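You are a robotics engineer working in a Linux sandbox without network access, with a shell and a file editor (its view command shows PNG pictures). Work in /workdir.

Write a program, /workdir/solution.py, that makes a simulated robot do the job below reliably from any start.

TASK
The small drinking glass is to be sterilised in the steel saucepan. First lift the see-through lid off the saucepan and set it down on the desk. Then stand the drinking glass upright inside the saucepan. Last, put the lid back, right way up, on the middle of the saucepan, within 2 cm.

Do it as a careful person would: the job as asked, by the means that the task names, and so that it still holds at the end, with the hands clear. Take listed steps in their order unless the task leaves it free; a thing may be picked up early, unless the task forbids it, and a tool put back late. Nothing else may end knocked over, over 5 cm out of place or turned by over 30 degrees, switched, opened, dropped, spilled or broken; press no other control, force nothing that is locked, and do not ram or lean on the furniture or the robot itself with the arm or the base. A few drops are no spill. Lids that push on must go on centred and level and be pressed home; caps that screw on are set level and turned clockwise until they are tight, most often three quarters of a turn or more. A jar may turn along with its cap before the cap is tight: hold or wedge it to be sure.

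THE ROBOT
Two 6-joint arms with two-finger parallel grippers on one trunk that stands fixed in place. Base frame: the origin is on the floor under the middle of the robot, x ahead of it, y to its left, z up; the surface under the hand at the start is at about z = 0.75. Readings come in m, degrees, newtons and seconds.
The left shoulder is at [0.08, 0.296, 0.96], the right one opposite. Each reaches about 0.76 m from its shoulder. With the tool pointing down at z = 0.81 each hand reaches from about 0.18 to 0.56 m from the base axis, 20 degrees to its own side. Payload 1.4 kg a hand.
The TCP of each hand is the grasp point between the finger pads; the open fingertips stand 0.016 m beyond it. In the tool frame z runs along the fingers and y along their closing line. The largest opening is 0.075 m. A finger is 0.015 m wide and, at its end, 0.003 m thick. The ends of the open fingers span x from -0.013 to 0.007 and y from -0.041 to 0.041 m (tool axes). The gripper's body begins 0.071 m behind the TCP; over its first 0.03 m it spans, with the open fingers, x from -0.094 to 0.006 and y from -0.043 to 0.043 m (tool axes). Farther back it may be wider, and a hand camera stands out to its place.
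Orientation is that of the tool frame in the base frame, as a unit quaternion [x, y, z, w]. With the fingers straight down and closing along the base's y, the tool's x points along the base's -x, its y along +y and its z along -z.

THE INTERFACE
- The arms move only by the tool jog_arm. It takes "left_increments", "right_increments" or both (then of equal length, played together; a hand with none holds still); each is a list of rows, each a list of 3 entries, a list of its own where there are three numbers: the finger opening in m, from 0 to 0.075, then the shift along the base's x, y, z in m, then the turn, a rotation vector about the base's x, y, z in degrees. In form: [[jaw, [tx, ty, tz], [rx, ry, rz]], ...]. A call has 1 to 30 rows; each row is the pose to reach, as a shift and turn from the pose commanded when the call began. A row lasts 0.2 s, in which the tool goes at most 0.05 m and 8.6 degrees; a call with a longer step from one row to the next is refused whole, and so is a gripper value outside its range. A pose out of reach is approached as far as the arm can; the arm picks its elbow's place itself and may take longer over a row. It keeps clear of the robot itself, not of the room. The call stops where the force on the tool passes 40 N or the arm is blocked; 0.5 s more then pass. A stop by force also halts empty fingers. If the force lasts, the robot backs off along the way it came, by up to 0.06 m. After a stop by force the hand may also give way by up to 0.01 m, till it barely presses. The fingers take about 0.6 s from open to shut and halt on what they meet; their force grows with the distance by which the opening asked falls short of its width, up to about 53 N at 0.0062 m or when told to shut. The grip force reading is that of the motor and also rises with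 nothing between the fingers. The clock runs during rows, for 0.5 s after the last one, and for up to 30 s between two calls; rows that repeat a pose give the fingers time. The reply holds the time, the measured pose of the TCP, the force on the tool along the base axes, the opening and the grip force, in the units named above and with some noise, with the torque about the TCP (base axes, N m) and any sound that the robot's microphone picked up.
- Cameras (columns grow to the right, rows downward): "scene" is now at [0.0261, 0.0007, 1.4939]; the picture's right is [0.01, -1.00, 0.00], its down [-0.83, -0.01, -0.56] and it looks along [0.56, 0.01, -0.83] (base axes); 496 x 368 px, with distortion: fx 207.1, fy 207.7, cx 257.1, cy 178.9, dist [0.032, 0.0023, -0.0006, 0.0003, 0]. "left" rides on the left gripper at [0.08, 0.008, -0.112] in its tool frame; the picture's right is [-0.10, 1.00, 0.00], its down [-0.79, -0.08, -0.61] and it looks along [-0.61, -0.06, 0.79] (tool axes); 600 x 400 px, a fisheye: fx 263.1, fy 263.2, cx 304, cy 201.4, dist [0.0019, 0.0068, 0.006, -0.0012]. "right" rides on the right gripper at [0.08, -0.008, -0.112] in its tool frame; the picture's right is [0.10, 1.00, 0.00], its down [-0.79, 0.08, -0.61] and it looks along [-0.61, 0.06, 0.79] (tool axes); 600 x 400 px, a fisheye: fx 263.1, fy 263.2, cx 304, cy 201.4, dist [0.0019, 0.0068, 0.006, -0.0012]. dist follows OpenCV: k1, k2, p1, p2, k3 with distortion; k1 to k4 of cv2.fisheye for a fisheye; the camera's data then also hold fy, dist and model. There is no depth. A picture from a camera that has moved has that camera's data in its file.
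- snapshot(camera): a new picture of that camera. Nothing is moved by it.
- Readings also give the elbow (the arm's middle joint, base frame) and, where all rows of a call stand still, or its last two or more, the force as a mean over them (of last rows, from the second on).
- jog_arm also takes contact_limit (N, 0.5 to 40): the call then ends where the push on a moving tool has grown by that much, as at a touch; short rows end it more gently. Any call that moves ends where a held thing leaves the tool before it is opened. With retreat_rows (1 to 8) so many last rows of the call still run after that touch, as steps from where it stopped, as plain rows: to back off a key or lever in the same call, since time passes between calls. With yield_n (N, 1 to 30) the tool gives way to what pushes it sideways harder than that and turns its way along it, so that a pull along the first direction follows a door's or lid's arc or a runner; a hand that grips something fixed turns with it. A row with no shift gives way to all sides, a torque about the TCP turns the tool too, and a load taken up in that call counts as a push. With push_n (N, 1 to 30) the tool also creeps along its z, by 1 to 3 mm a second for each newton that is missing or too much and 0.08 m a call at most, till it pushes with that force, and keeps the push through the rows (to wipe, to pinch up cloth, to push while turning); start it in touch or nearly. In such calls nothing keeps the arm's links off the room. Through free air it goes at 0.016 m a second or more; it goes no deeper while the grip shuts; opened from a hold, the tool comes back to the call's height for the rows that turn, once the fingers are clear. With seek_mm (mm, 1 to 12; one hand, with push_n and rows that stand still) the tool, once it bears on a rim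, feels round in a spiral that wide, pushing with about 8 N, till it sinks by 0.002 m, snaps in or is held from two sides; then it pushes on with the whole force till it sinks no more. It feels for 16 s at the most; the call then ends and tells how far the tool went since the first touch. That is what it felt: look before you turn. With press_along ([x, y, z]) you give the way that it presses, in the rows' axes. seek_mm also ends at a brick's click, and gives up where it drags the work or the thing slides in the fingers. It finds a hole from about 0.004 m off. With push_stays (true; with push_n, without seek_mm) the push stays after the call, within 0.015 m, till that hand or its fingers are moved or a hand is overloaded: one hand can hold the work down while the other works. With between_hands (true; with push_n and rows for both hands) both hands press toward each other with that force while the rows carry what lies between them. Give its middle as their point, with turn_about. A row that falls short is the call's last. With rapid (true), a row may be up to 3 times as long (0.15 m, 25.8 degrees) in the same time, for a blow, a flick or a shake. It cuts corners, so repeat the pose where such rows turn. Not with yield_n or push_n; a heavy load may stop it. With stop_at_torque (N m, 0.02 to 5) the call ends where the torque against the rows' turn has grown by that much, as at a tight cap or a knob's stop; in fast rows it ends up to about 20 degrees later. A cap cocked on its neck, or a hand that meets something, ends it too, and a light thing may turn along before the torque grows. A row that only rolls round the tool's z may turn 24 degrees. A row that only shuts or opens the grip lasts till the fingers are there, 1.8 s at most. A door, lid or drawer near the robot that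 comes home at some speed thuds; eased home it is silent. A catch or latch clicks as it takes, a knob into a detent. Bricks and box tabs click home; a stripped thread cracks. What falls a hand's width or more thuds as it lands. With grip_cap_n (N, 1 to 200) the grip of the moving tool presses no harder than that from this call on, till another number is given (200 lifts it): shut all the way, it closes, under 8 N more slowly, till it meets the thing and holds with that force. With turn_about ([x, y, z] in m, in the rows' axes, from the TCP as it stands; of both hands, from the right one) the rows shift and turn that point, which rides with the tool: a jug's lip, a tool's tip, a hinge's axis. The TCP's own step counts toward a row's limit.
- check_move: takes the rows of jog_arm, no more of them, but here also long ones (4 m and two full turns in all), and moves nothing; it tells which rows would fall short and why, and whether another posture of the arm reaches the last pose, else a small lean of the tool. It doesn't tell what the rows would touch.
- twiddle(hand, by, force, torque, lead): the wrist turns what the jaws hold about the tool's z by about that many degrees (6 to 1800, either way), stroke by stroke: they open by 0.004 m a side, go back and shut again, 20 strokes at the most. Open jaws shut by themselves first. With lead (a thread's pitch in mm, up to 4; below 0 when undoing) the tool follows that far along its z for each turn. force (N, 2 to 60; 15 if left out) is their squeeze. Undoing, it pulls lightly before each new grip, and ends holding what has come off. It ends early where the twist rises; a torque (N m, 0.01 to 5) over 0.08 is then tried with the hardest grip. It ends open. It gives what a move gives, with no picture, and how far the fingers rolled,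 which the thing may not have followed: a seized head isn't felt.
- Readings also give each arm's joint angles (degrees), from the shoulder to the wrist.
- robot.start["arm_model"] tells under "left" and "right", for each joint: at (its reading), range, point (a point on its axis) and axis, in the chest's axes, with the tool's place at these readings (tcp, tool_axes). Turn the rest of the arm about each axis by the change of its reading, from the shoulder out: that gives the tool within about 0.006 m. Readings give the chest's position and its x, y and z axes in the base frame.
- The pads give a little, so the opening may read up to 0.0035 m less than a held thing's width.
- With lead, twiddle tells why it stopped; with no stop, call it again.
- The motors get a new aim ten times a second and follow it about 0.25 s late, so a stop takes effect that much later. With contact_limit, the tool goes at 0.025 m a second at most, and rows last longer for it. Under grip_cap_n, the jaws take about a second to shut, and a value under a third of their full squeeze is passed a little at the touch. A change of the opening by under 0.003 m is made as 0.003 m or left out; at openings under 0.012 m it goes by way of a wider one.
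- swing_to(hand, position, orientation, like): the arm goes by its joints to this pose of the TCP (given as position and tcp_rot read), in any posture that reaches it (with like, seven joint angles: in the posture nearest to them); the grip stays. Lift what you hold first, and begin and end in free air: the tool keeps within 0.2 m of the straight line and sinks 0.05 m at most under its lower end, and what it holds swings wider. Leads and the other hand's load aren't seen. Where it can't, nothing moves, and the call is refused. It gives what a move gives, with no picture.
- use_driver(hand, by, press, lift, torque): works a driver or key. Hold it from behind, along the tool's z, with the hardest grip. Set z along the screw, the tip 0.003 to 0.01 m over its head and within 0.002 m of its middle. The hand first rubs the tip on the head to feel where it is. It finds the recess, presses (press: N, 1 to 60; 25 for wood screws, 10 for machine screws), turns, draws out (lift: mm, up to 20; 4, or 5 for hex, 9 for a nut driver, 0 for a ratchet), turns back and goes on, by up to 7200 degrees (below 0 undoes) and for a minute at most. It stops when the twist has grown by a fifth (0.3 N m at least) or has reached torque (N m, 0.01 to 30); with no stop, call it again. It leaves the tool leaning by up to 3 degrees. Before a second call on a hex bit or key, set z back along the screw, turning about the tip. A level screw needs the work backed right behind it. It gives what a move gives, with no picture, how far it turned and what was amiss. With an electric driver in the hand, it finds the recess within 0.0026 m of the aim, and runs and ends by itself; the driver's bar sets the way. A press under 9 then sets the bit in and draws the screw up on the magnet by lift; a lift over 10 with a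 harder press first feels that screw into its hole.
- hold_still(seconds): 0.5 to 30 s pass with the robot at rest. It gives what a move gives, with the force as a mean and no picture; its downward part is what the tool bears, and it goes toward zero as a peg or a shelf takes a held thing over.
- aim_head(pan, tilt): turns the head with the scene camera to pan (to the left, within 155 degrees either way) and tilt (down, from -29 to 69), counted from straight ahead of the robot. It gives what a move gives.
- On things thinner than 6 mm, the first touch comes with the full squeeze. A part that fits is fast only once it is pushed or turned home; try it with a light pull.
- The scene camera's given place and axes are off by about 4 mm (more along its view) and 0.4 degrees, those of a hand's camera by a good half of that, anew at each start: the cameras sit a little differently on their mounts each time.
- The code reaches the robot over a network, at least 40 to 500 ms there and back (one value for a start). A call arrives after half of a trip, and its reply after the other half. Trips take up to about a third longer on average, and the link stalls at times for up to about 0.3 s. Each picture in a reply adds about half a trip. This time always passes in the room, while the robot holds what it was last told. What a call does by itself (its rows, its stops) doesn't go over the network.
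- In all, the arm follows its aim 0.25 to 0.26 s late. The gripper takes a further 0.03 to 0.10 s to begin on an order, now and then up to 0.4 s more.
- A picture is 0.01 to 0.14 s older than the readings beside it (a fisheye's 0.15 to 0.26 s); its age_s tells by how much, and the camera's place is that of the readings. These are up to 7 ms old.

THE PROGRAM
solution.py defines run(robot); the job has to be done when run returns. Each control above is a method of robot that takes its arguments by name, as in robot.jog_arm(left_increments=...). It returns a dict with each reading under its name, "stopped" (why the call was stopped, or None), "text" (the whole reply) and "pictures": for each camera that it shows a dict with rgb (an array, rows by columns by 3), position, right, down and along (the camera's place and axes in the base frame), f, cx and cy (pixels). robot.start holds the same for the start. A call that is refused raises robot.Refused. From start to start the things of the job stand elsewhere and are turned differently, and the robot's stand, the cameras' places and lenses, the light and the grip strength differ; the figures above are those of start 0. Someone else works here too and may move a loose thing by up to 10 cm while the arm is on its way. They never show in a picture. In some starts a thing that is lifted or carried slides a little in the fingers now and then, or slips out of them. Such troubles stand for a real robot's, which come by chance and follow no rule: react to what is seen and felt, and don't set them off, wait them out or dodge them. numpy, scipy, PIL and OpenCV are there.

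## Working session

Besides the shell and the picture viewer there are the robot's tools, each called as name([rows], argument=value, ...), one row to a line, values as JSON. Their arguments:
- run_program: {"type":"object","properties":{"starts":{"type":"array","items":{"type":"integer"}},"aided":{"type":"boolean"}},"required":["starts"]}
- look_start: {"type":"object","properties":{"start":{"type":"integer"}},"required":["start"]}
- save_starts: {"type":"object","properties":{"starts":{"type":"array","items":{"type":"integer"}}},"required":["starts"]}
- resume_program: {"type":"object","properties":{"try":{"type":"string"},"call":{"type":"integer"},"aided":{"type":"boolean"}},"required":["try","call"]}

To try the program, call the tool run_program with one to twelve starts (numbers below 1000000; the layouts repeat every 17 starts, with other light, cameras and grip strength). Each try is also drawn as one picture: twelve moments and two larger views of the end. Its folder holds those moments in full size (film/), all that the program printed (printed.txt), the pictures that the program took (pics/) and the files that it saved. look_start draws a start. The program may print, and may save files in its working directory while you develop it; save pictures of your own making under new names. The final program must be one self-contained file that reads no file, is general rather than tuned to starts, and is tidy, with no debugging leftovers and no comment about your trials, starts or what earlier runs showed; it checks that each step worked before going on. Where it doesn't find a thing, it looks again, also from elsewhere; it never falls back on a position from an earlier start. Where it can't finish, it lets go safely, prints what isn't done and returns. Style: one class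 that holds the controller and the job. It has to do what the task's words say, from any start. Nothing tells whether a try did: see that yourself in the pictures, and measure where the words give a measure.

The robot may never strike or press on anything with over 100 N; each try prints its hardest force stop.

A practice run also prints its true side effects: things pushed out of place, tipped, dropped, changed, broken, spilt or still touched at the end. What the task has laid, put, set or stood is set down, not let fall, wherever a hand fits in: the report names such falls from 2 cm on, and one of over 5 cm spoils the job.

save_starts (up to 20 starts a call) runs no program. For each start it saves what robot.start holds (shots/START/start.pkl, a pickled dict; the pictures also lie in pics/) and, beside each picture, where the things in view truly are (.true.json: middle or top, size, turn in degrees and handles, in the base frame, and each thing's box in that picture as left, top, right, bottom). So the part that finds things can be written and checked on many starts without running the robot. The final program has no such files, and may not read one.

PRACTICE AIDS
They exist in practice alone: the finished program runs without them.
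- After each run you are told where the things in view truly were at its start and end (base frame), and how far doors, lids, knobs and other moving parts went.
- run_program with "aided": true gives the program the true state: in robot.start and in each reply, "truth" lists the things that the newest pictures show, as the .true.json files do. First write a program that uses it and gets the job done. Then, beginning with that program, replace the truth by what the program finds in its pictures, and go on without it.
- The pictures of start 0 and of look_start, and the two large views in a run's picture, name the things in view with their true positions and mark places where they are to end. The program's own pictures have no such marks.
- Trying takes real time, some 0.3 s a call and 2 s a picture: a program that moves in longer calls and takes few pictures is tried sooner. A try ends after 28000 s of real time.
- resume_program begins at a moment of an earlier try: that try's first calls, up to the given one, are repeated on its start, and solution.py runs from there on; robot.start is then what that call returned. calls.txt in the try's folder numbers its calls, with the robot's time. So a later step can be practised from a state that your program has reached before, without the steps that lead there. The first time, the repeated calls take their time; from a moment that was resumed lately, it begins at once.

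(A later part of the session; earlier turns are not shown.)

View /workdir/dev/m1.png

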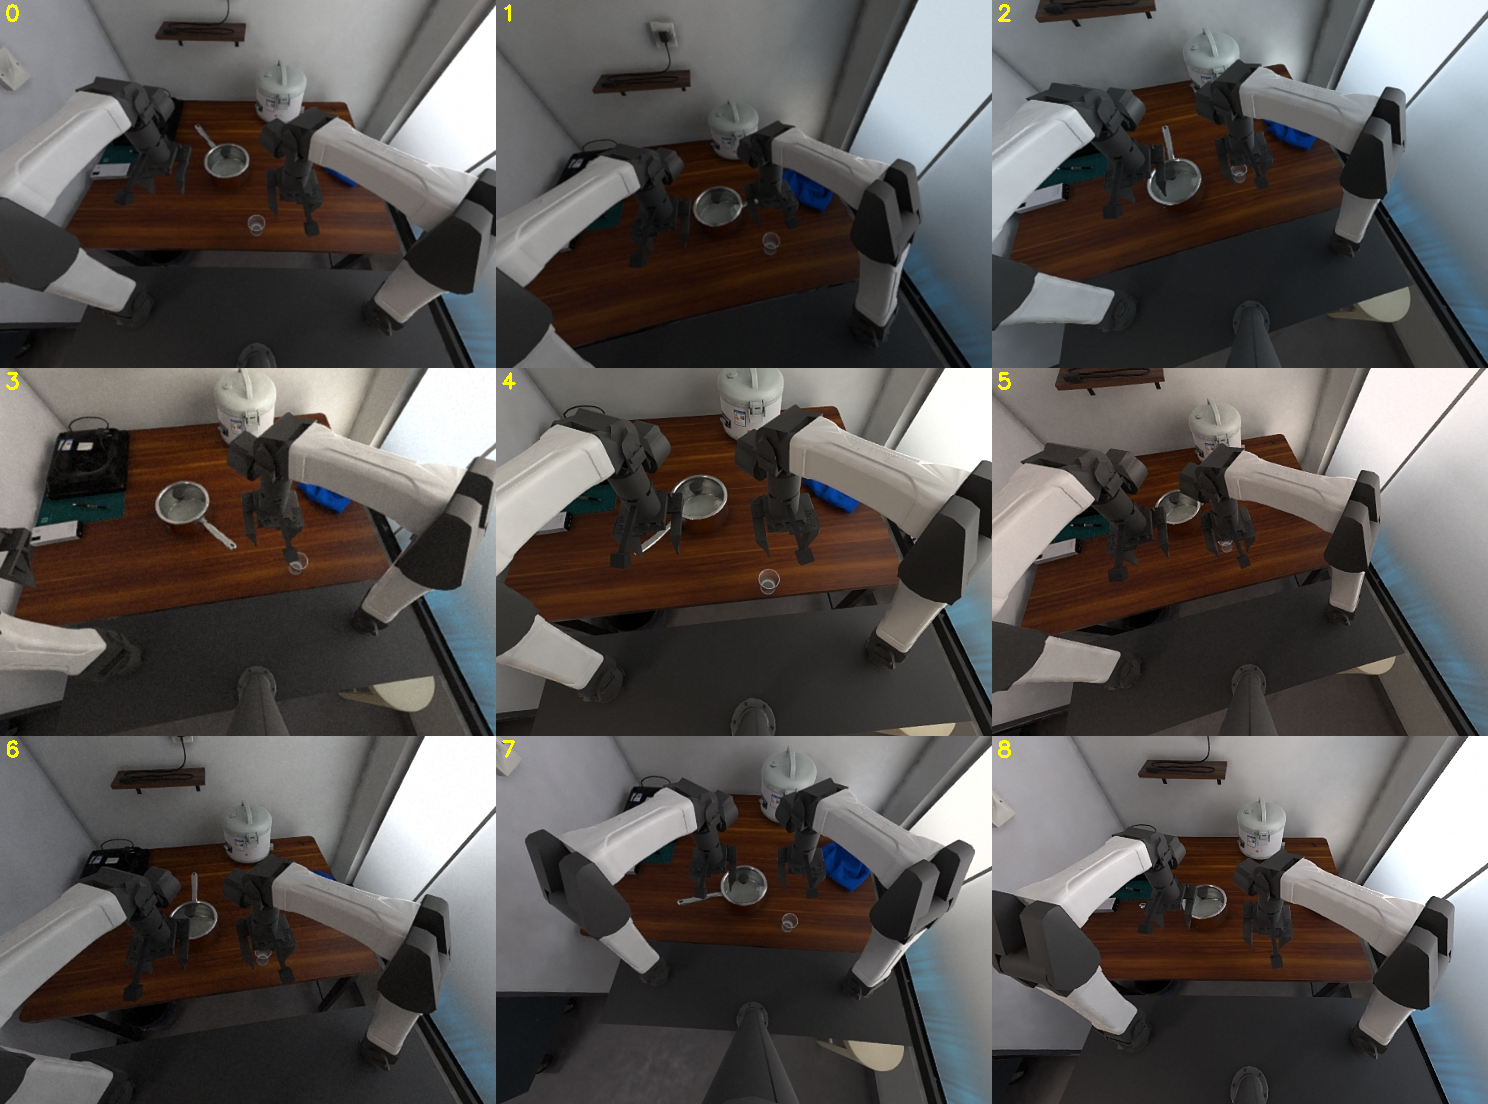

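View /workdir/dev/m2.png

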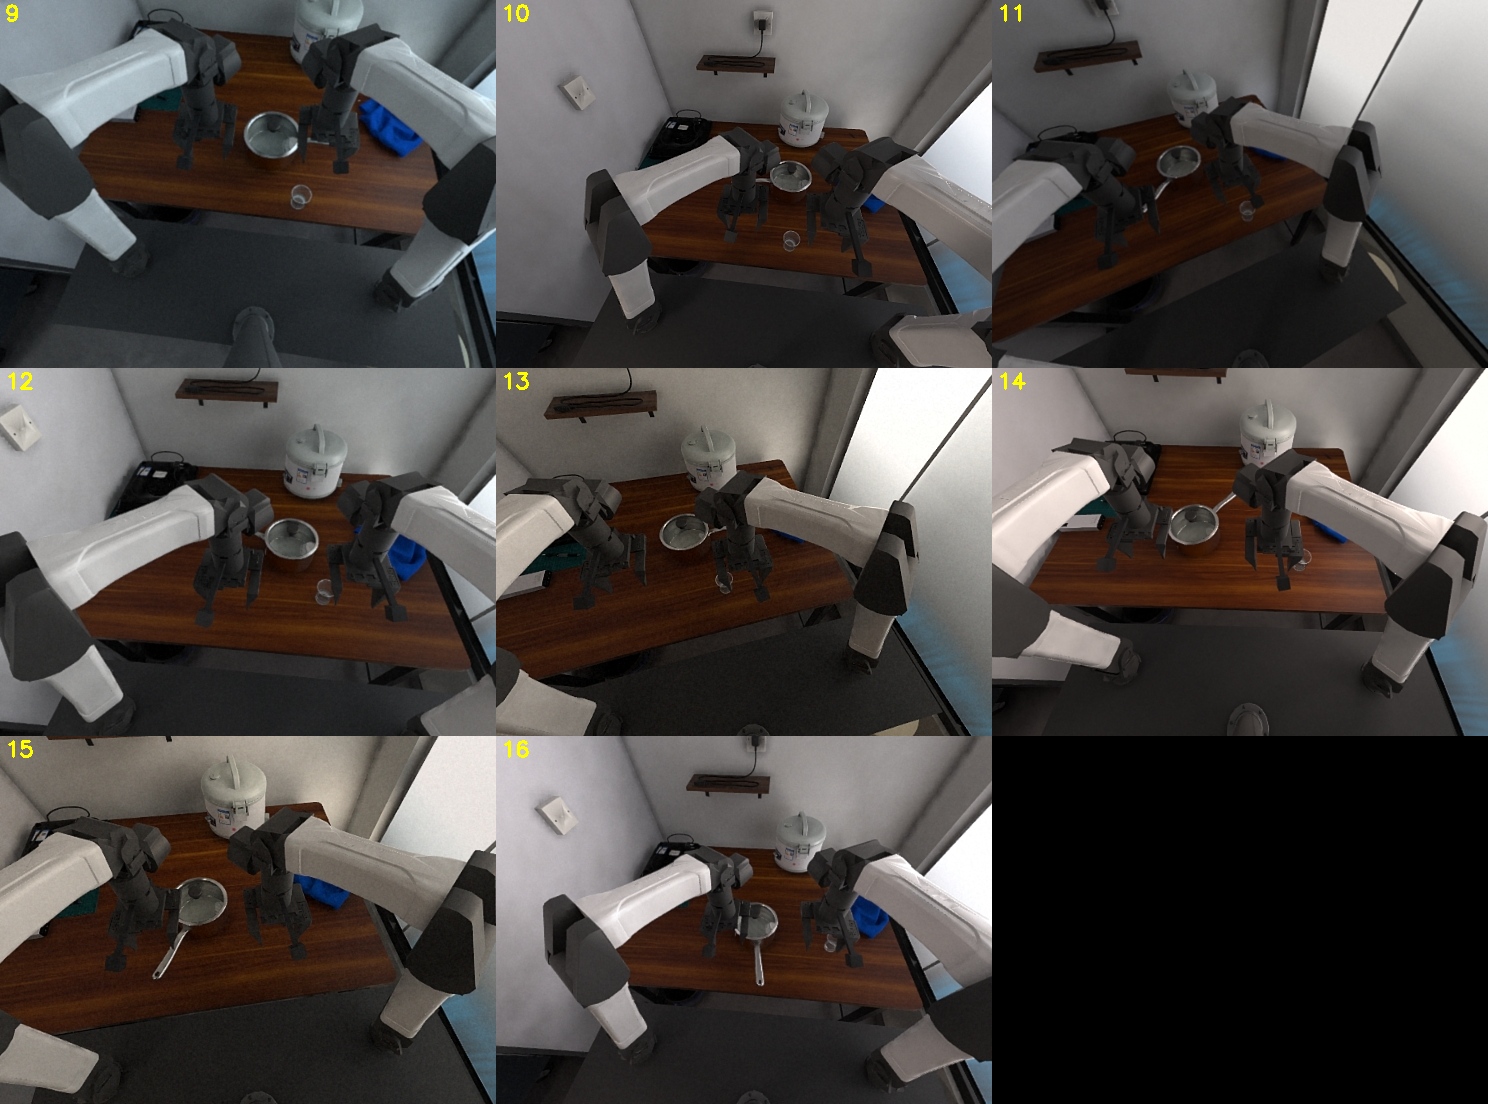

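```bash
cd /workdir && cat > dev/kin.py <<'E'
import numpy as np, pickle
from scipy.spatial.transform import Rotation as Rot
class Arm:
    def __init__(s, m, chest):
        idx=[0,1,3,4,5,6]
        s.at=np.array(m['at'])[idx]; s.rng=np.array(m['range'])[idx]
        s.pt=np.array(m['point'])[idx]+chest; s.ax=np.array(m['axis'])[idx]
        s.ax/=np.linalg.norm(s.ax,axis=1)[:,None]
        s.tcp=np.array(m['tcp'])+chest; s.R=np.array(m['tool_axes']).T
    def fk(s,q):
        R=np.eye(3);t=np.zeros(3);P=[];A=[]
        for i in range(6):
            P.append(R@s.pt[i]+t);A.append(R@s.ax[i])
            Ri=Rot.from_rotvec(s.ax[i]*np.radians(q[i]-s.at[i])).as_matrix()
            t=t+R@(s.pt[i]-Ri@s.pt[i]);R=R@Ri
        return R@s.tcp+t,R@s.R,np.array(P),np.array(A)
    def ik(s,p,R,q0=None):
        q=np.array(s.at if q0 is None else q0,float)
        for it in range(100):
            pp,RR,P,A=s.fk(q)
            e=np.r_[p-pp,0.2*Rot.from_matrix(R@RR.T).as_rotvec()]
            if np.linalg.norm(e)<1e-4:break
            J=np.vstack([np.cross(A,pp-P).T,0.2*A.T])
            d=J.T@np.linalg.solve(J@J.T+1e-4*np.eye(6),e)
            d=np.degrees(d);d*=min(1,15/np.abs(d).max())
            q=np.clip(q+d,s.rng[:,0],s.rng[:,1])
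        return q,np.linalg.norm(e)
def tool(az,lean,roll=0):
    R0=np.diag([-1.,1,-1])
    return Rot.from_euler('z',az,degrees=True).as_matrix()@Rot.from_euler('y',-lean,degrees=True).as_matrix()@R0@Rot.from_euler('z',roll,degrees=True).as_matrix()
if __name__=='__main__':
    s=pickle.load(open('shots/0/start.pkl','rb'))
    np.set_printoptions(precision=3,suppress=True)
    a=Arm(s['arm_model']['left'],np.array(s['chest position']))
    print(a.fk([0,0,90,88,90,0]))
    for z in (0.78,0.82,0.888,0.95,1.0,1.05,1.1):
        row=[]
        for lean in (0,10,20,30,40,50,60,70):
            ok=[r for r in np.arange(0.1,0.8,0.01) if a.ik(np.array([0.06+r,0.3,z]),tool(0,lean),[0,30,70,60,90,0])[1]<1e-3]
            row.append(f'{lean}:{min(ok):.2f}-{max(ok):.2f}' if ok else f'{lean}:-')
        print(z,row)
    import json
    for i in range(17):
        t=json.load(open(f'shots/{i}/pics/000_scene.true.json'))['things']
        l=[x for x in t if x['name']=='saucepan lid'][0]['centre'];g=[x for x in t if x['name']=='small glass'][0]['centre']
        f=lambda p,y:round(float(np.hypot(p[0]-.06,p[1]-y)),3)
        print(i,'pan L/R',f(l,.3),f(l,-.3),'glass L/R',f(g,.3),f(g,-.3))
E
python3 dev/kin.py
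```

```text
(array([0.289, 0.3  , 1.042]), array([[-0.999, -0.   ,  0.035],
       [-0.   ,  1.   ,  0.   ],
       [-0.035,  0.   , -0.999]]), array([[0.06 , 0.3  , 0.919],
       [0.08 , 0.3  , 0.96 ],
       [0.08 , 0.3  , 1.224],
       [0.325, 0.3  , 1.284],
       [0.367, 0.3  , 1.211],
       [0.329, 0.3  , 1.175]]), array([[ 0.   ,  0.   , -1.   ],
       [-0.   ,  1.   ,  0.   ],
       [-0.   ,  1.   , -0.   ],
       [-0.   ,  1.   ,  0.   ],
       [ 0.999,  0.   ,  0.035],
       [-0.035, -0.   ,  0.999]]))
0.78 ['0:0.10-0.49', '10:0.10-0.53', '20:0.12-0.57', '30:0.17-0.61', '40:0.22-0.65', '50:0.26-0.69', '60:0.29-0.72', '70:0.39-0.74']
0.82 ['0:0.10-0.48', '10:0.10-0.52', '20:0.10-0.56', '30:0.10-0.61', '40:0.19-0.65', '50:0.25-0.69', '60:0.29-0.72', '70:0.34-0.74']
0.888 ['0:0.10-0.45', '10:0.10-0.50', '20:0.10-0.55', '30:0.10-0.59', '40:0.10-0.63', '50:0.14-0.68', '60:0.19-0.71', '70:0.30-0.74']
0.95 ['0:0.10-0.41', '10:0.10-0.47', '20:0.10-0.52', '30:0.10-0.57', '40:0.10-0.61', '50:0.10-0.66', '60:0.16-0.70', '70:0.20-0.73']
1.0 ['0:0.10-0.35', '10:0.10-0.43', '20:0.10-0.49', '30:0.10-0.54', '40:0.10-0.59', '50:0.10-0.64', '60:0.11-0.68', '70:0.17-0.72']
1.05 ['0:-', '10:0.15-0.36', '20:0.10-0.45', '30:0.10-0.50', '40:0.10-0.56', '50:0.10-0.61', '60:0.10-0.66', '70:0.12-0.70']
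1.1 ['0:-', '10:-', '20:0.19-0.36', '30:0.12-0.46', '40:0.10-0.52', '50:0.10-0.57', '60:0.10-0.62', '70:0.10-0.67']
0 pan L/R 0.539 0.669 glass L/R 0.389 0.398
1 pan L/R 0.529 0.557 glass L/R 0.524 0.327
2 pan L/R 0.382 0.567 glass L/R 0.516 0.41
3 pan L/R 0.485 0.666 glass L/R 0.521 0.238
4 pan L/R 0.539 0.65 glass L/R 0.433 0.308
5 pan L/R 0.573 0.7 glass L/R 0.484 0.454
6 pan L/R 0.506 0.671 glass L/R 0.501 0.397
7 pan L/R 0.423 0.504 glass L/R 0.474 0.284
8 pan L/R 0.488 0.682 glass L/R 0.609 0.486
9 pan L/R 0.517 0.522 glass L/R 0.464 0.313
10 pan L/R 0.668 0.584 glass L/R 0.473 0.34
11 pan L/R 0.67 0.688 glass L/R 0.552 0.328
12 pan L/R 0.638 0.579 glass L/R 0.59 0.381
13 pan L/R 0.581 0.682 glass L/R 0.446 0.438
14 pan L/R 0.463 0.687 glass L/R 0.583 0.37
15 pan L/R 0.477 0.599 glass L/R 0.601 0.403
16 pan L/R 0.509 0.554 glass L/R 0.692 0.394
```

```bash
cd /workdir && cat > solution.py <<'E'
import numpy as np, pickle, time
from scipy.spatial.transform import Rotation as Rot
def tool(az,lean,roll=0):
    R0=np.diag([-1.,1,-1])
    return Rot.from_euler('z',az,degrees=True).as_matrix()@Rot.from_euler('y',-lean,degrees=True).as_matrix()@R0@Rot.from_euler('z',roll,degrees=True).as_matrix()
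class C:
    def __init__(s,robot):
        s.r=robot; s.st=dict(robot.start); s.log=[('start',robot.start)]; s.jaw={'left':.075,'right':.075}
        s.truth={}
        s.upd(robot.start)
    def upd(s,r):
        s.st.update(r)
        t=r.get('truth')
        if t:
            for x in (t['things'] if isinstance(t,dict) else t):
                if 'centre' in x: s.truth[x['name']]=x
    def call(s,name,**k):
        r=getattr(s.r,name)(**k); s.log.append((name,r)); s.upd(r)
        print('##',name,list(r.get('pictures',{}) or {}),r['stopped']); print(r['text'])
        return r
    def pose(s,h): return np.array(s.st[h+'_position']),Rot.from_quat(s.st[h+'_tcp_rot']).as_matrix()
    def rows(s,h,p,R,v=0.04,w=7):
        p0,R0=s.pose(h); d=np.array(p)-p0; rv=Rot.from_matrix(R@R0.T).as_rotvec(degrees=True)
        n=int(max(1,np.ceil(np.linalg.norm(d)/v),np.ceil(np.linalg.norm(rv)/w)))
        return [[s.jaw[h],(d*k/n).tolist(),(rv*k/n).tolist()] for k in range(1,n+1)]
    def move(s,h,p,R,**k):
        r=s.call('jog_arm',**{h+'_increments':s.rows(h,p,R)},**k)
        print('target',np.round(p,4),'err',np.round(s.pose(h)[0]-p,4),np.round(Rot.from_matrix(s.pose(h)[1]@R.T).as_rotvec(degrees=True),2))
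def run(robot):
    c=C(robot)
    try:
        print(robot.start.get('truth'))
        c.move('left',[0.2,0.38,1.0],tool(20,0))
        c.move('right',[0.2,-0.36,1.0],tool(-20,0))
        c.call('aim_head',pan=0,tilt=55)
        c.call('snapshot',camera='scene')
        k=np.array(c.truth['saucepan lid']['handles'][0]); g=np.array(c.truth['small glass']['centre'])
        az=np.degrees(np.arctan2(k[1]-.3,k[0]-.06))
        for lean,d in ((30,0.10),(30,0.05),(30,0.03),(50,0.05),(60,0.05)):
            R=tool(az,lean)
            c.move('left',k-R[:,2]*d+[0,0,0.015],R)
            c.call('snapshot',camera='left')
        c.move('left',[0.3,0.3,1.0],tool(0,20))
        c.move('left',[0.2,0.38,1.0],tool(20,0))
        az=np.degrees(np.arctan2(g[1]+.3,g[0]-.06))
        g[2]=0.822
        for lean,d in ((0,0.10),(0,0.04),(30,0.05),(50,0.05)):
            R=tool(az,lean)
            c.move('right',g-R[:,2]*d+[0,0,0.015],R)
            c.call('snapshot',camera='right')
        c.call('snapshot',camera='scene')
    finally:
        pickle.dump(c.log,open('log.pkl','wb'))
E
```

```text
(no output)
```

run_program(starts=[0], aided=true)

```text
start 0: the program ran to its end; ended at 25 s after 25 calls; force stops 0; side effects: none; picture: runs/002_start0/film.png
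truly, at the start (base frame, m): saucepan lid middle [0.572, 0.131, 0.865], turned 38.0 degrees; repair desk top [0.672, 0.1, 0.75], turned -90.0 degrees; small glass middle [0.314, 0.006, 0.786], turned -21.0 degrees; saucepan top [0.572, 0.131, 0.755], turned 38.0 degrees; saucepan middle [0.638, 0.182, 0.799], turned 38.0 degrees
truly, at the end (base frame, m): saucepan lid middle [0.572, 0.131, 0.865], turned 38.0 degrees; repair desk top [0.672, 0.1, 0.75], turned -90.0 degrees; small glass middle [0.314, 0.006, 0.786], turned -21.0 degrees; saucepan top [0.572, 0.131, 0.755], turned 38.0 degrees; saucepan middle [0.638, 0.182, 0.799], turned 38.0 degrees
truly, parts that move: lid latch turns from 0 (shut) to 60 (open) degrees: -0 at the start, -0 to -0 on the way, -0 at the end; cook lever slides from 0 (shut) to 12 (open) mm: -0 at the start, -0 to -0 on the way, -0 at the end
004]
right_contact_force: [-1.9, -2.6, 0.8]
right_torque: [-0.05, 0.08, -0.03]
right_gripper_width: 0.075
right_gripper_force: 0.2
right_joint angles: [50.5, 41.0, 0.0, 71.8, 66.7, 89.8, -0.2]
right_elbow: [0.1829, -0.1512, 1.159]
right joints allow a turn about the tool's z of: [120.0, -120.0]
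chest position: [-0.0001, -0.0001, 0.9599]
chest axes: [[1.0, 0.0, 0.0], [0.0, 1.0, 0.0], [0.0, 0.0, 1.0]]
head pan, tilt: [0.0, 55.0]
target [0.314 0.006 0.877] err [0.0006 0.0029 0.0019] [ 0.51 -0.27  0.37]
## snapshot ['right'] None
taken
## jog_arm [] None
time_s: 23.1
left_position: [0.2012, 0.3791, 1.0023]
left_tcp_rot: [-0.174, 0.985, -0.001, 0.0]
left_contact_force: [-0.3, -1.8, -1.9]
left_torque: [-0.05, -0.06, 0.03]
left_gripper_width: 0.075
left_gripper_force: 0.0
left_joint angles: [-27.4, -14.4, 0.0, 112.1, 82.3, 89.9, -7.4]
left_elbow: [0.02, 0.2788, 1.2161]
right_position: [0.298, -0.0167, 0.8731]
right_tcp_rot: [-0.412, 0.877, 0.105, 0.225]
right_contact_force: [2.2, 4.7, -0.6]
right_torque: [-0.09, 0.08, -0.04]
right_gripper_width: 0.075
right_gripper_force: 0.1
right_joint angles: [50.0, 10.5, 0.0, 120.3, 20.5, 89.9, -0.4]
right_elbow: [0.1039, -0.248, 1.2199]
right joints allow a turn about the tool's z of: [120.0, -120.0]
chest position: [-0.0001, -0.0001, 0.9599]
chest axes: [[1.0, 0.0, 0.0], [0.0, 1.0, 0.0], [0.0, 0.0, 1.0]]
head pan, tilt: [0.0, 55.0]
target [ 0.298  -0.0132  0.8803] err [-0.     -0.0035 -0.0072] [-1.01  0.75  0.  ]
## snapshot ['right'] None
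taken
## jog_arm [] None
time_s: 24.7
left_position: [0.2012, 0.3792, 1.0023]
left_tcp_rot: [-0.174, 0.985, -0.001, 0.0]
left_contact_force: [-0.9, -1.8, -1.1]
left_torque: [-0.06, -0.06, 0.03]
left_gripper_width: 0.075
left_gripper_force: 0.1
left_joint angles: [-27.4, -14.4, 0.0, 112.0, 82.3, 89.9, -7.4]
left_elbow: [0.02, 0.2788, 1.2161]
right_position: [0.2894, -0.0241, 0.869]
right_tcp_rot: [-0.386, 0.821, 0.176, 0.381]
right_contact_force: [3.7, 3.0, -1.6]
right_torque: [-0.03, 0.03, 0.04]
right_gripper_width: 0.075
right_gripper_force: 0.0
right_joint angles: [50.4, -1.3, 0.0, 146.1, -14.4, 90.3, -0.2]
right_elbow: [0.0689, -0.289, 1.2241]
right joints allow a turn about the tool's z of: [120.0, -90.0]
chest position: [-0.0001, -0.0001, 0.9599]
chest axes: [[1.0, 0.0, 0.0], [0.0, 1.0, 0.0], [0.0, 0.0, 1.0]]
head pan, tilt: [0.0, 55.0]
target [ 0.2895 -0.0235  0.8691] err [-0.0001 -0.0006 -0.0001] [-0.46 -0.   -0.08]
## snapshot ['right'] None
taken
## snapshot ['scene'] None
taken
```

```bash
cd /workdir && ls -R runs/002_start0 | head -60; grep -E "^(target|##)" runs/002_start0/printed.txt; head -c 2500 runs/002_start0/printed.txt; cat runs/002_start0/calls.txt | cut -c1-200
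```

```text
runs/002_start0:
calls.txt
film
film.png
log.pkl
pics
printed.txt
solution.py

runs/002_start0/film:
00_0s.png
01_5s.png
02_5s.png
03_10s.png
04_10s.png
05_16s.png
06_16s.png
07_21s.png
08_21s.png
09_25s.png
10_25s.png
11_25s.png

runs/002_start0/pics:
000_left.json
000_left.png
000_right.json
000_right.png
000_scene.json
000_scene.png
004_scene.json
004_scene.png
006_left.json
006_left.png
008_left.json
008_left.png
011_left.json
011_left.png
013_left.json
013_left.png
015_left.json
015_left.png
020_right.json
020_right.png
023_right.json
023_right.png
025_right.json
025_right.png
027_right.json
027_right.png
028_scene.json
028_scene.png
## jog_arm [] None
target [0.2  0.38 1.  ] err [0.0009 0.0014 0.0005] [0.15 0.49 0.28]
## jog_arm [] None
target [ 0.2  -0.36  1.  ] err [ 0.0012 -0.001   0.    ] [-0.25 -0.07 -0.04]
## aim_head [] None
## snapshot ['scene'] None
## jog_arm [] None
target [0.5245 0.1467 0.9896] err [-0.0011  0.0025  0.0012] [-0.53 -0.8   0.17]
## snapshot ['left'] None
## jog_arm [] None
target [0.5483 0.1388 0.9463] err [-0.003  -0.0011  0.0003] [ 0.08  0.65 -0.32]
## snapshot ['left'] None
## jog_arm [] None
target [0.5578 0.1357 0.929 ] err [ 0.003  -0.0023  0.0044] [-0.31 -0.72 -0.13]
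## snapshot ['left'] None
## jog_arm [] None
target [0.5356 0.143  0.9351] err [ 0.0027 -0.0016 -0.0077] [0.26 0.88 0.03]
## snapshot ['left'] None
## jog_arm [] None
target [0.5309 0.1446 0.928 ] err [-0.0015  0.0002 -0.0015] [0.36 0.32 0.24]
## snapshot ['left'] None
## jog_arm [] None
target [0.3 0.3 1. ] err [-0.0025 -0.0009  0.0002] [-0.07 -0.62 -0.25]
## jog_arm [] None
target [0.2  0.38 1.  ] err [ 0.0011 -0.0011  0.0021] [-0.11 -0.02  0.04]
## jog_arm [] None
target [0.314 0.006 0.937] err [-0.001   0.002   0.0031] [ 0.36  0.04 -0.76]
## snapshot ['right'] None
## jog_arm [] None
target [0.314 0.006 0.877] err [0.0006 0.0029 0.0019] [ 0.51 -0.27  0.37]
## snapshot ['right'] None
## jog_arm [] None
target [ 0.298  -0.0132  0.8803] err [-0.     -0.0035 -0.0072] [-1.01  0.75  0.  ]
## snapshot ['right'] None
## jog_arm [] None
target [ 0.2895 -0.0235  0.8691] err [-0.0001 -0.0006 -0.0001] [-0.46 -0.   -0.08]
## snapshot ['right'] None
## snapshot ['scene'] None
[{'name': 'saucepan lid', 'centre': [0.572, 0.131, 0.865], 'size': [0.18, 0.18, 0.058], 'yaw': 38.0, 'tilt': 0, 'foot_top_z': [0.836, 0.895], 'handles': [[0.572, 0.131, 0.888]]}, {'name': 'repair desk', 'top': [0.672, 0.1, 0.75], 'size': [1.16, 0.82], 'yaw': -90.0}, {'name': 'small glass', 'centre': [0.314, 0.006, 0.786], 'size': [0.058, 0.057, 0.072], 'yaw': -21.0, 'tilt': 0, 'foot_top_z': [0.75, 0.822]}, {'name': 'saucepan', 'top': [0.572, 0.131, 0.755], 'size': [0.122, 0.122], 'yaw': 38.0}, {'name': 'saucepan', 'centre': [0.638, 0.182, 0.799], 'size': [0.344, 0.178, 0.097], 'yaw': 38.0, 'tilt': 0, 'foot_top_z': [0.75, 0.847], 'handles': [[0.724, 0.25, 0.835]]}]
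## jog_arm [] None
time_s: 1.6
left_position: [0.2009, 0.3814, 1.0005]
left_tcp_rot: [-0.176, 0.984, 0.002, -0.004]
left_contact_force: [4.0, 0.4, 3.3]
left_torque: [0.04, 0.09, 0.05]
left_gripper_width: 0.075
left_gripper_force: 0.1
left_joint angles: [-27.6, -13.8, 0.0, 112.1, 82.1, 90.4, -7.4]
left_elbow: [0.022, 0.28, 1.2159]
right_position: [0.2607, -0.0837, 1.0043]
right_tcp_rot: [-0.001, 1.0, 0.0, 0.003]
right_contact_force: [0.4, -0.3, 0.0]
right_torque: [-0.02, 0.02, -0.03]
right_gripper_width: 0.075
right_gripper_force: 0.1
right_joint angles: [41.6, 11.9, 0.0, 85.8, 82.0, 90.2, 41.5]
right_elbow: [0.1159, -0.2498, 1.218]
left joints allow a turn about the tool's z of: [120.0, -140.0]
chest position: [-0.0001, -0.0001, 0.9599]
chest axes: [[1.0, 0.0, 0.0], [0.0, 1.0, 0.0], [0.0, 0.0, 1.0]]
head pan, tilt: [0.6, 55.6]
target [0.2  0.38 1.  ] err [0.0009 0.0014 0.0005] [0.15 0.49 0.28]
## jog_arm [] None
time_s: 3.8
left_position: [0.2008, 0.3814, 1.0005]
left_tcp_rot: [-0.176, 0.984, 0.002, -0.005]
left_contact_force: [2.0, 0.1, 1.3]
left_torque: [0.05, 0.03, 0.05]
left_gripper_width: 0.075
left_gripper_force: 0.0
left_joint angles: [-27.6, -13.8, 0.0, 112.1, 82.1, 90.4, -7.4]
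left_elbow: [0.022, 0.28, 1.2159]
right_position: [0.2012, -0.361, 1.0]
right_tcp_rot: [0.174, 0.985, -0.002, 0.001]
right_contact_force: [1.5, 0.6, 0.4]
right_torque: [-0.05, 0.01, -0.08]
right_gripper_width: 0.075
right_gripper_force: 0.1
right_joint angles: [-22.4, -16.3, 0.0, 113.9, 82.2, 90.2, -2.5]
right_elbow: [0.01, -0.2791, 1.2131]
right joints allow a turn about the tool's z of: [120.0, -110.0]
chest position: [-0.0001, -0.0001, 0.9599]
chest axes: [[1.0, 0.0, 0.0], [0.0, 1.0, 0.0], [0.0, 0.0, 1.0]]
head pan, tilt: [0.6, 55.6]
target [ 0.2  -0.36  1.  ] err [ 0.0012 -0.001   0.    ] [-0.25 -0.07 -0.04]
##1 1.6 s jog_arm
2 3.8 s jog_arm
3 5.0 s aim_head
4 5.1 s snapshot
5 8.2 s jog_arm
6 8.3 s snapshot
7 9.4 s jog_arm
8 9.5 s snapshot
9 10.4 s jog_arm
10 10.6 s snapshot
11 11.9 s jog_arm
12 12.0 s snapshot
13 13.1 s jog_arm
14 13.2 s snapshot
15 15.5 s jog_arm
16 17.2 s jog_arm
17 20.0 s jog_arm
18 20.1 s snapshot
19 21.2 s jog_arm
20 21.4 s snapshot
21 23.1 s jog_arm
22 23.2 s snapshot
23 24.7 s jog_arm
24 24.8 s snapshot
25 25.0 s snapshot
```

View /workdir/runs/002_start0/film.png

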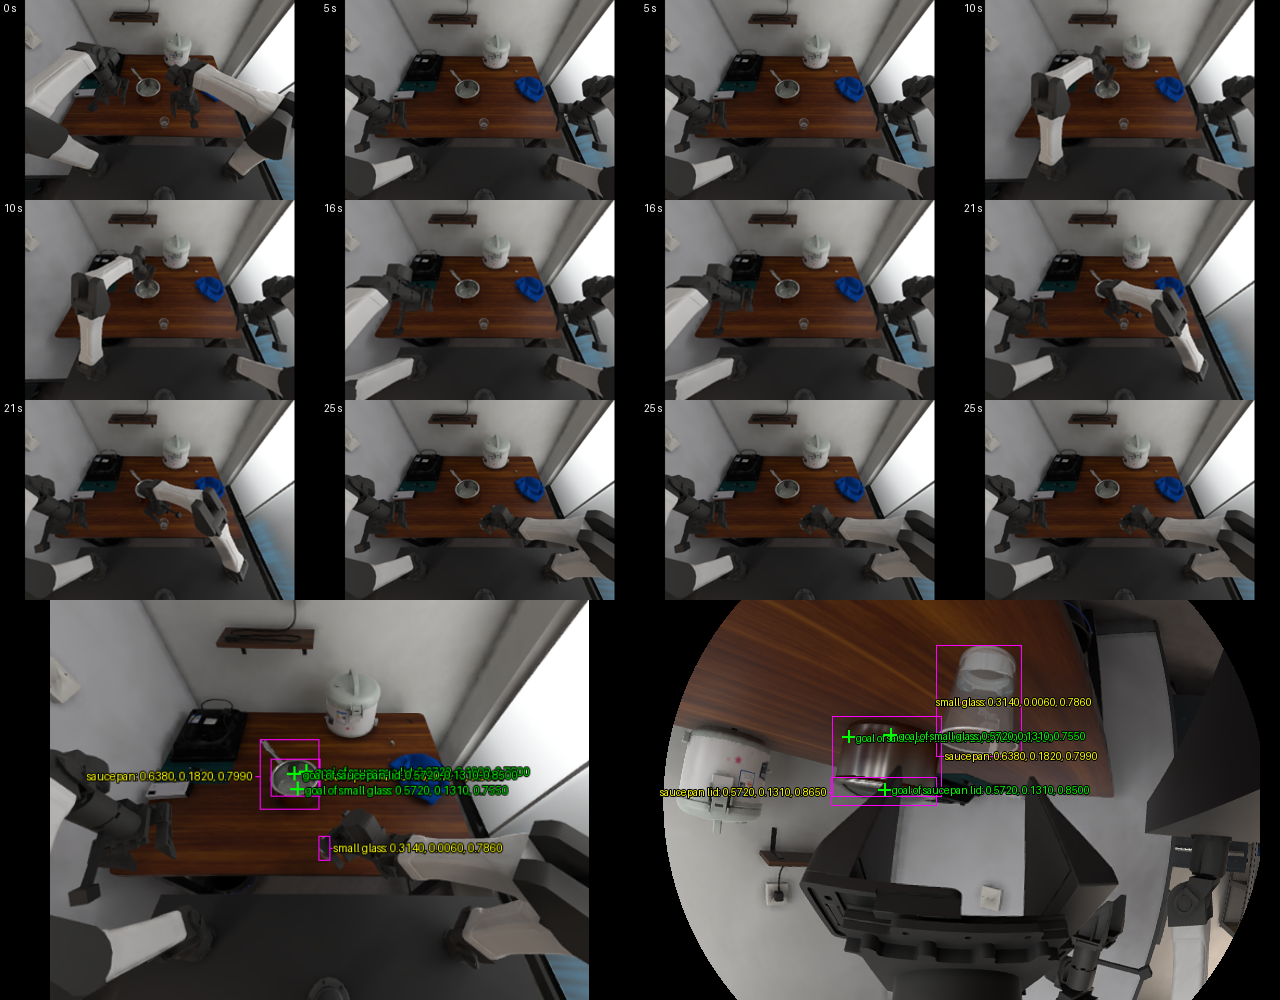

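```bash
cd /workdir && cat > dev/mont.py <<'E'
import sys,cv2,numpy as np
out=sys.argv[1];cols=int(sys.argv[2]);fs=sys.argv[3:]
ims=[]
for f in fs:
    im=cv2.imread(f); 
    if im.shape[:2]!=(400,600):
        c=np.zeros((400,600,3),np.uint8); s=min(600/im.shape[1],400/im.shape[0]); im=cv2.resize(im,None,fx=s,fy=s); c[:im.shape[0],:im.shape[1]]=im[:400,:600]; im=c
    im=(255*(im/255.)**0.7).astype(np.uint8)
    cv2.putText(im,f[-28:],(5,15),0,0.5,(0,255,255),1); ims.append(im)
while len(ims)%cols: ims.append(ims[0]*0)
cv2.imwrite(out,np.vstack([np.hstack(ims[i:i+cols]) for i in range(0,len(ims),cols)]))
E
P=runs/002_start0/pics; python3 dev/mont.py dev/a.png 3 $P/0{06,08,11,13,15}_left.png $P/0{20,23,25,27}_right.png
python3 -c "
import cv2
im=cv2.imread('$P/004_scene.png'); cv2.imwrite('dev/b.png',cv2.resize(im[70:280,60:430],None,fx=4,fy=4,interpolation=cv2.INTER_CUBIC))"
```

```text
(no output)
```

View /workdir/dev/a.png

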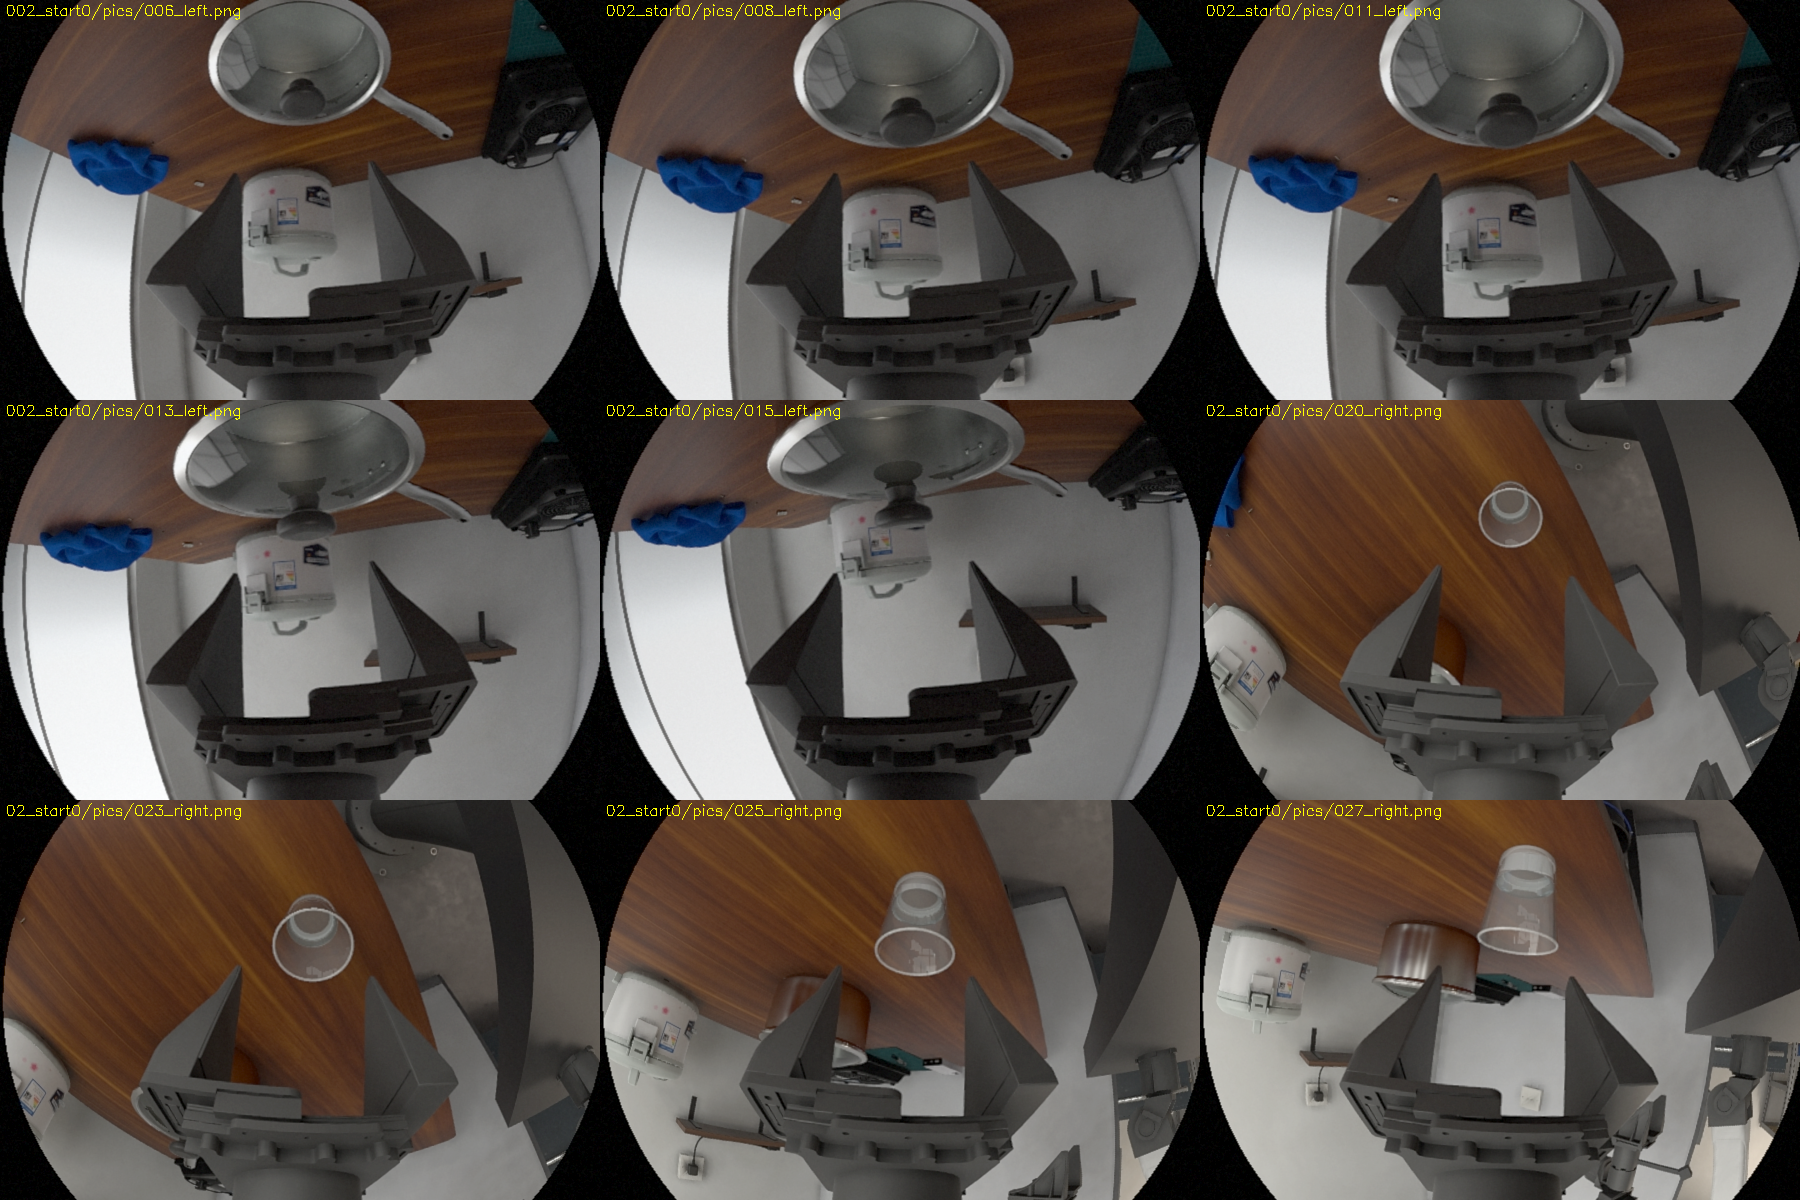

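View /workdir/dev/b.png

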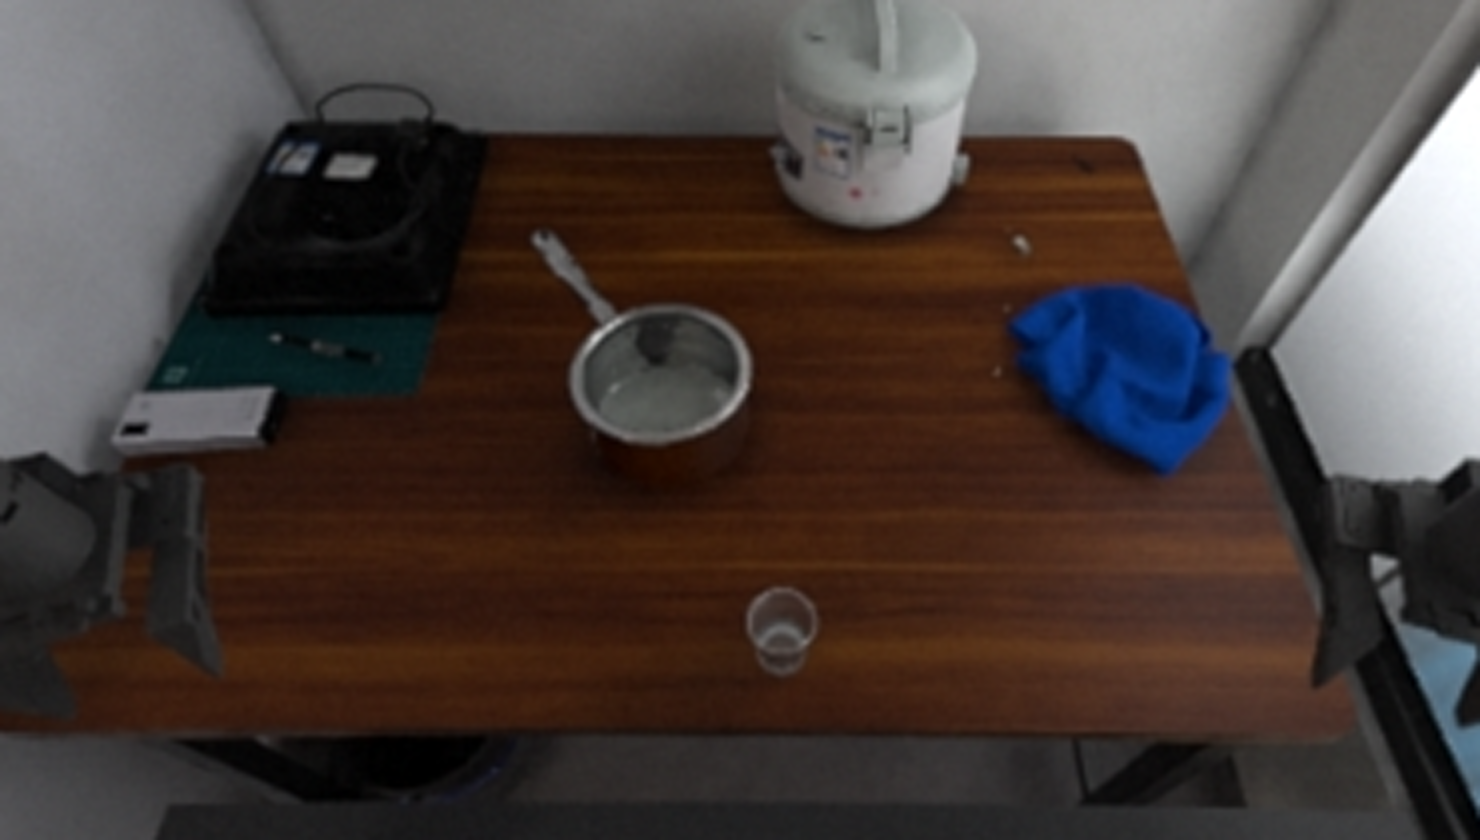

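```bash
cd /workdir && cat > dev/cam.py <<'E'
import numpy as np, cv2, json
class Cam:
    def __init__(s,p):
        s.p=np.array(p['position'],float); R=np.array([p['right'],p['down'],p['along']],float).T
        u,_,v=np.linalg.svd(R); s.R=u@v
        s.f=np.array([p['f'],p.get('fy',p['f'])]); s.c=np.array([p['cx'],p['cy']]); s.d=np.array(p['dist'],float); s.fish=p['model']=='fisheye'
        s.rgb=p.get('rgb')
    def pc(s,X):
        X=np.asarray(X,float)
        if s.fish:
            r=np.hypot(X[...,0],X[...,1])+1e-12; t=np.arctan2(r,X[...,2]); k=s.d; t2=t*t
            td=t*(1+t2*(k[0]+t2*(k[1]+t2*(k[2]+t2*k[3]))))
            return X[...,:2]*(td/r)[...,None]*s.f+s.c
        x=X[...,0]/X[...,2];y=X[...,1]/X[...,2];r2=x*x+y*y;k=s.d
        g=1+r2*(k[0]+r2*(k[1]+r2*k[4]))
        return np.stack([x*g+2*k[2]*x*y+k[3]*(r2+2*x*x),y*g+k[2]*(r2+2*y*y)+2*k[3]*x*y],-1)*s.f+s.c
    def proj(s,X): return s.pc((np.asarray(X,float)-s.p)@s.R)
    def rayc(s,uv):
        m=(np.asarray(uv,float)-s.c)/s.f
        if s.fish:
            td=np.linalg.norm(m,axis=-1)+1e-12;t=td.copy();k=s.d
            for _ in range(10):
                t2=t*t;t=td/(1+t2*(k[0]+t2*(k[1]+t2*(k[2]+t2*k[3]))))
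            return np.concatenate([m*(np.sin(t)/td)[...,None],np.cos(t)[...,None]],-1)
        x=m.copy()
        for _ in range(20):
            x=x+(m-(s.pc(np.concatenate([x,np.ones_like(x[...,:1])],-1))-s.c)/s.f)*0.9
        v=np.concatenate([x,np.ones_like(x[...,:1])],-1);return v/np.linalg.norm(v,axis=-1,keepdims=True)
    def ray(s,uv): return s.rayc(uv)@s.R.T
    def onz(s,uv,z):
        r=s.ray(uv);return s.p+r*((z-s.p[2])/r[...,2])[...,None]
def load(f):
    p=json.load(open(f.replace('.png','.json')));p['rgb']=cv2.imread(f)[:,:,::-1].copy();return Cam(p)
def circ(c,r,n=72):
    a=np.linspace(0,2*np.pi,n,endpoint=False);return np.array(c)+r*np.stack([np.cos(a),np.sin(a),0*a],1)
E
python3 -c "
import sys;sys.path.insert(0,'dev')
from cam import *
P='runs/002_start0/pics/'
ims=[]
for f in '008_left 011_left 015_left 020_right 025_right 027_right'.split():
    c=load(P+f+'.png');S=3
    im=cv2.resize((255*(c.rgb[:,:,::-1]/255.)**.7).astype(np.uint8),None,fx=S,fy=S,interpolation=cv2.INTER_CUBIC)
    for cc,r in (((.572,.131,.85),.09),((.572,.131,.895),.02),((.314,.006,.822),.029),((.314,.006,.75),.02)):
        for u in c.proj(circ(cc,r)): cv2.circle(im,tuple(((u+.5)*S).astype(int).tolist()),1,(0,255,0),-1)
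    ims.append(im[:600,480:1380])
cv2.imwrite('dev/a.png',np.vstack([np.hstack(ims[i:i+2]) for i in (0,2,4)]))
"
```

```text
(no output)
```

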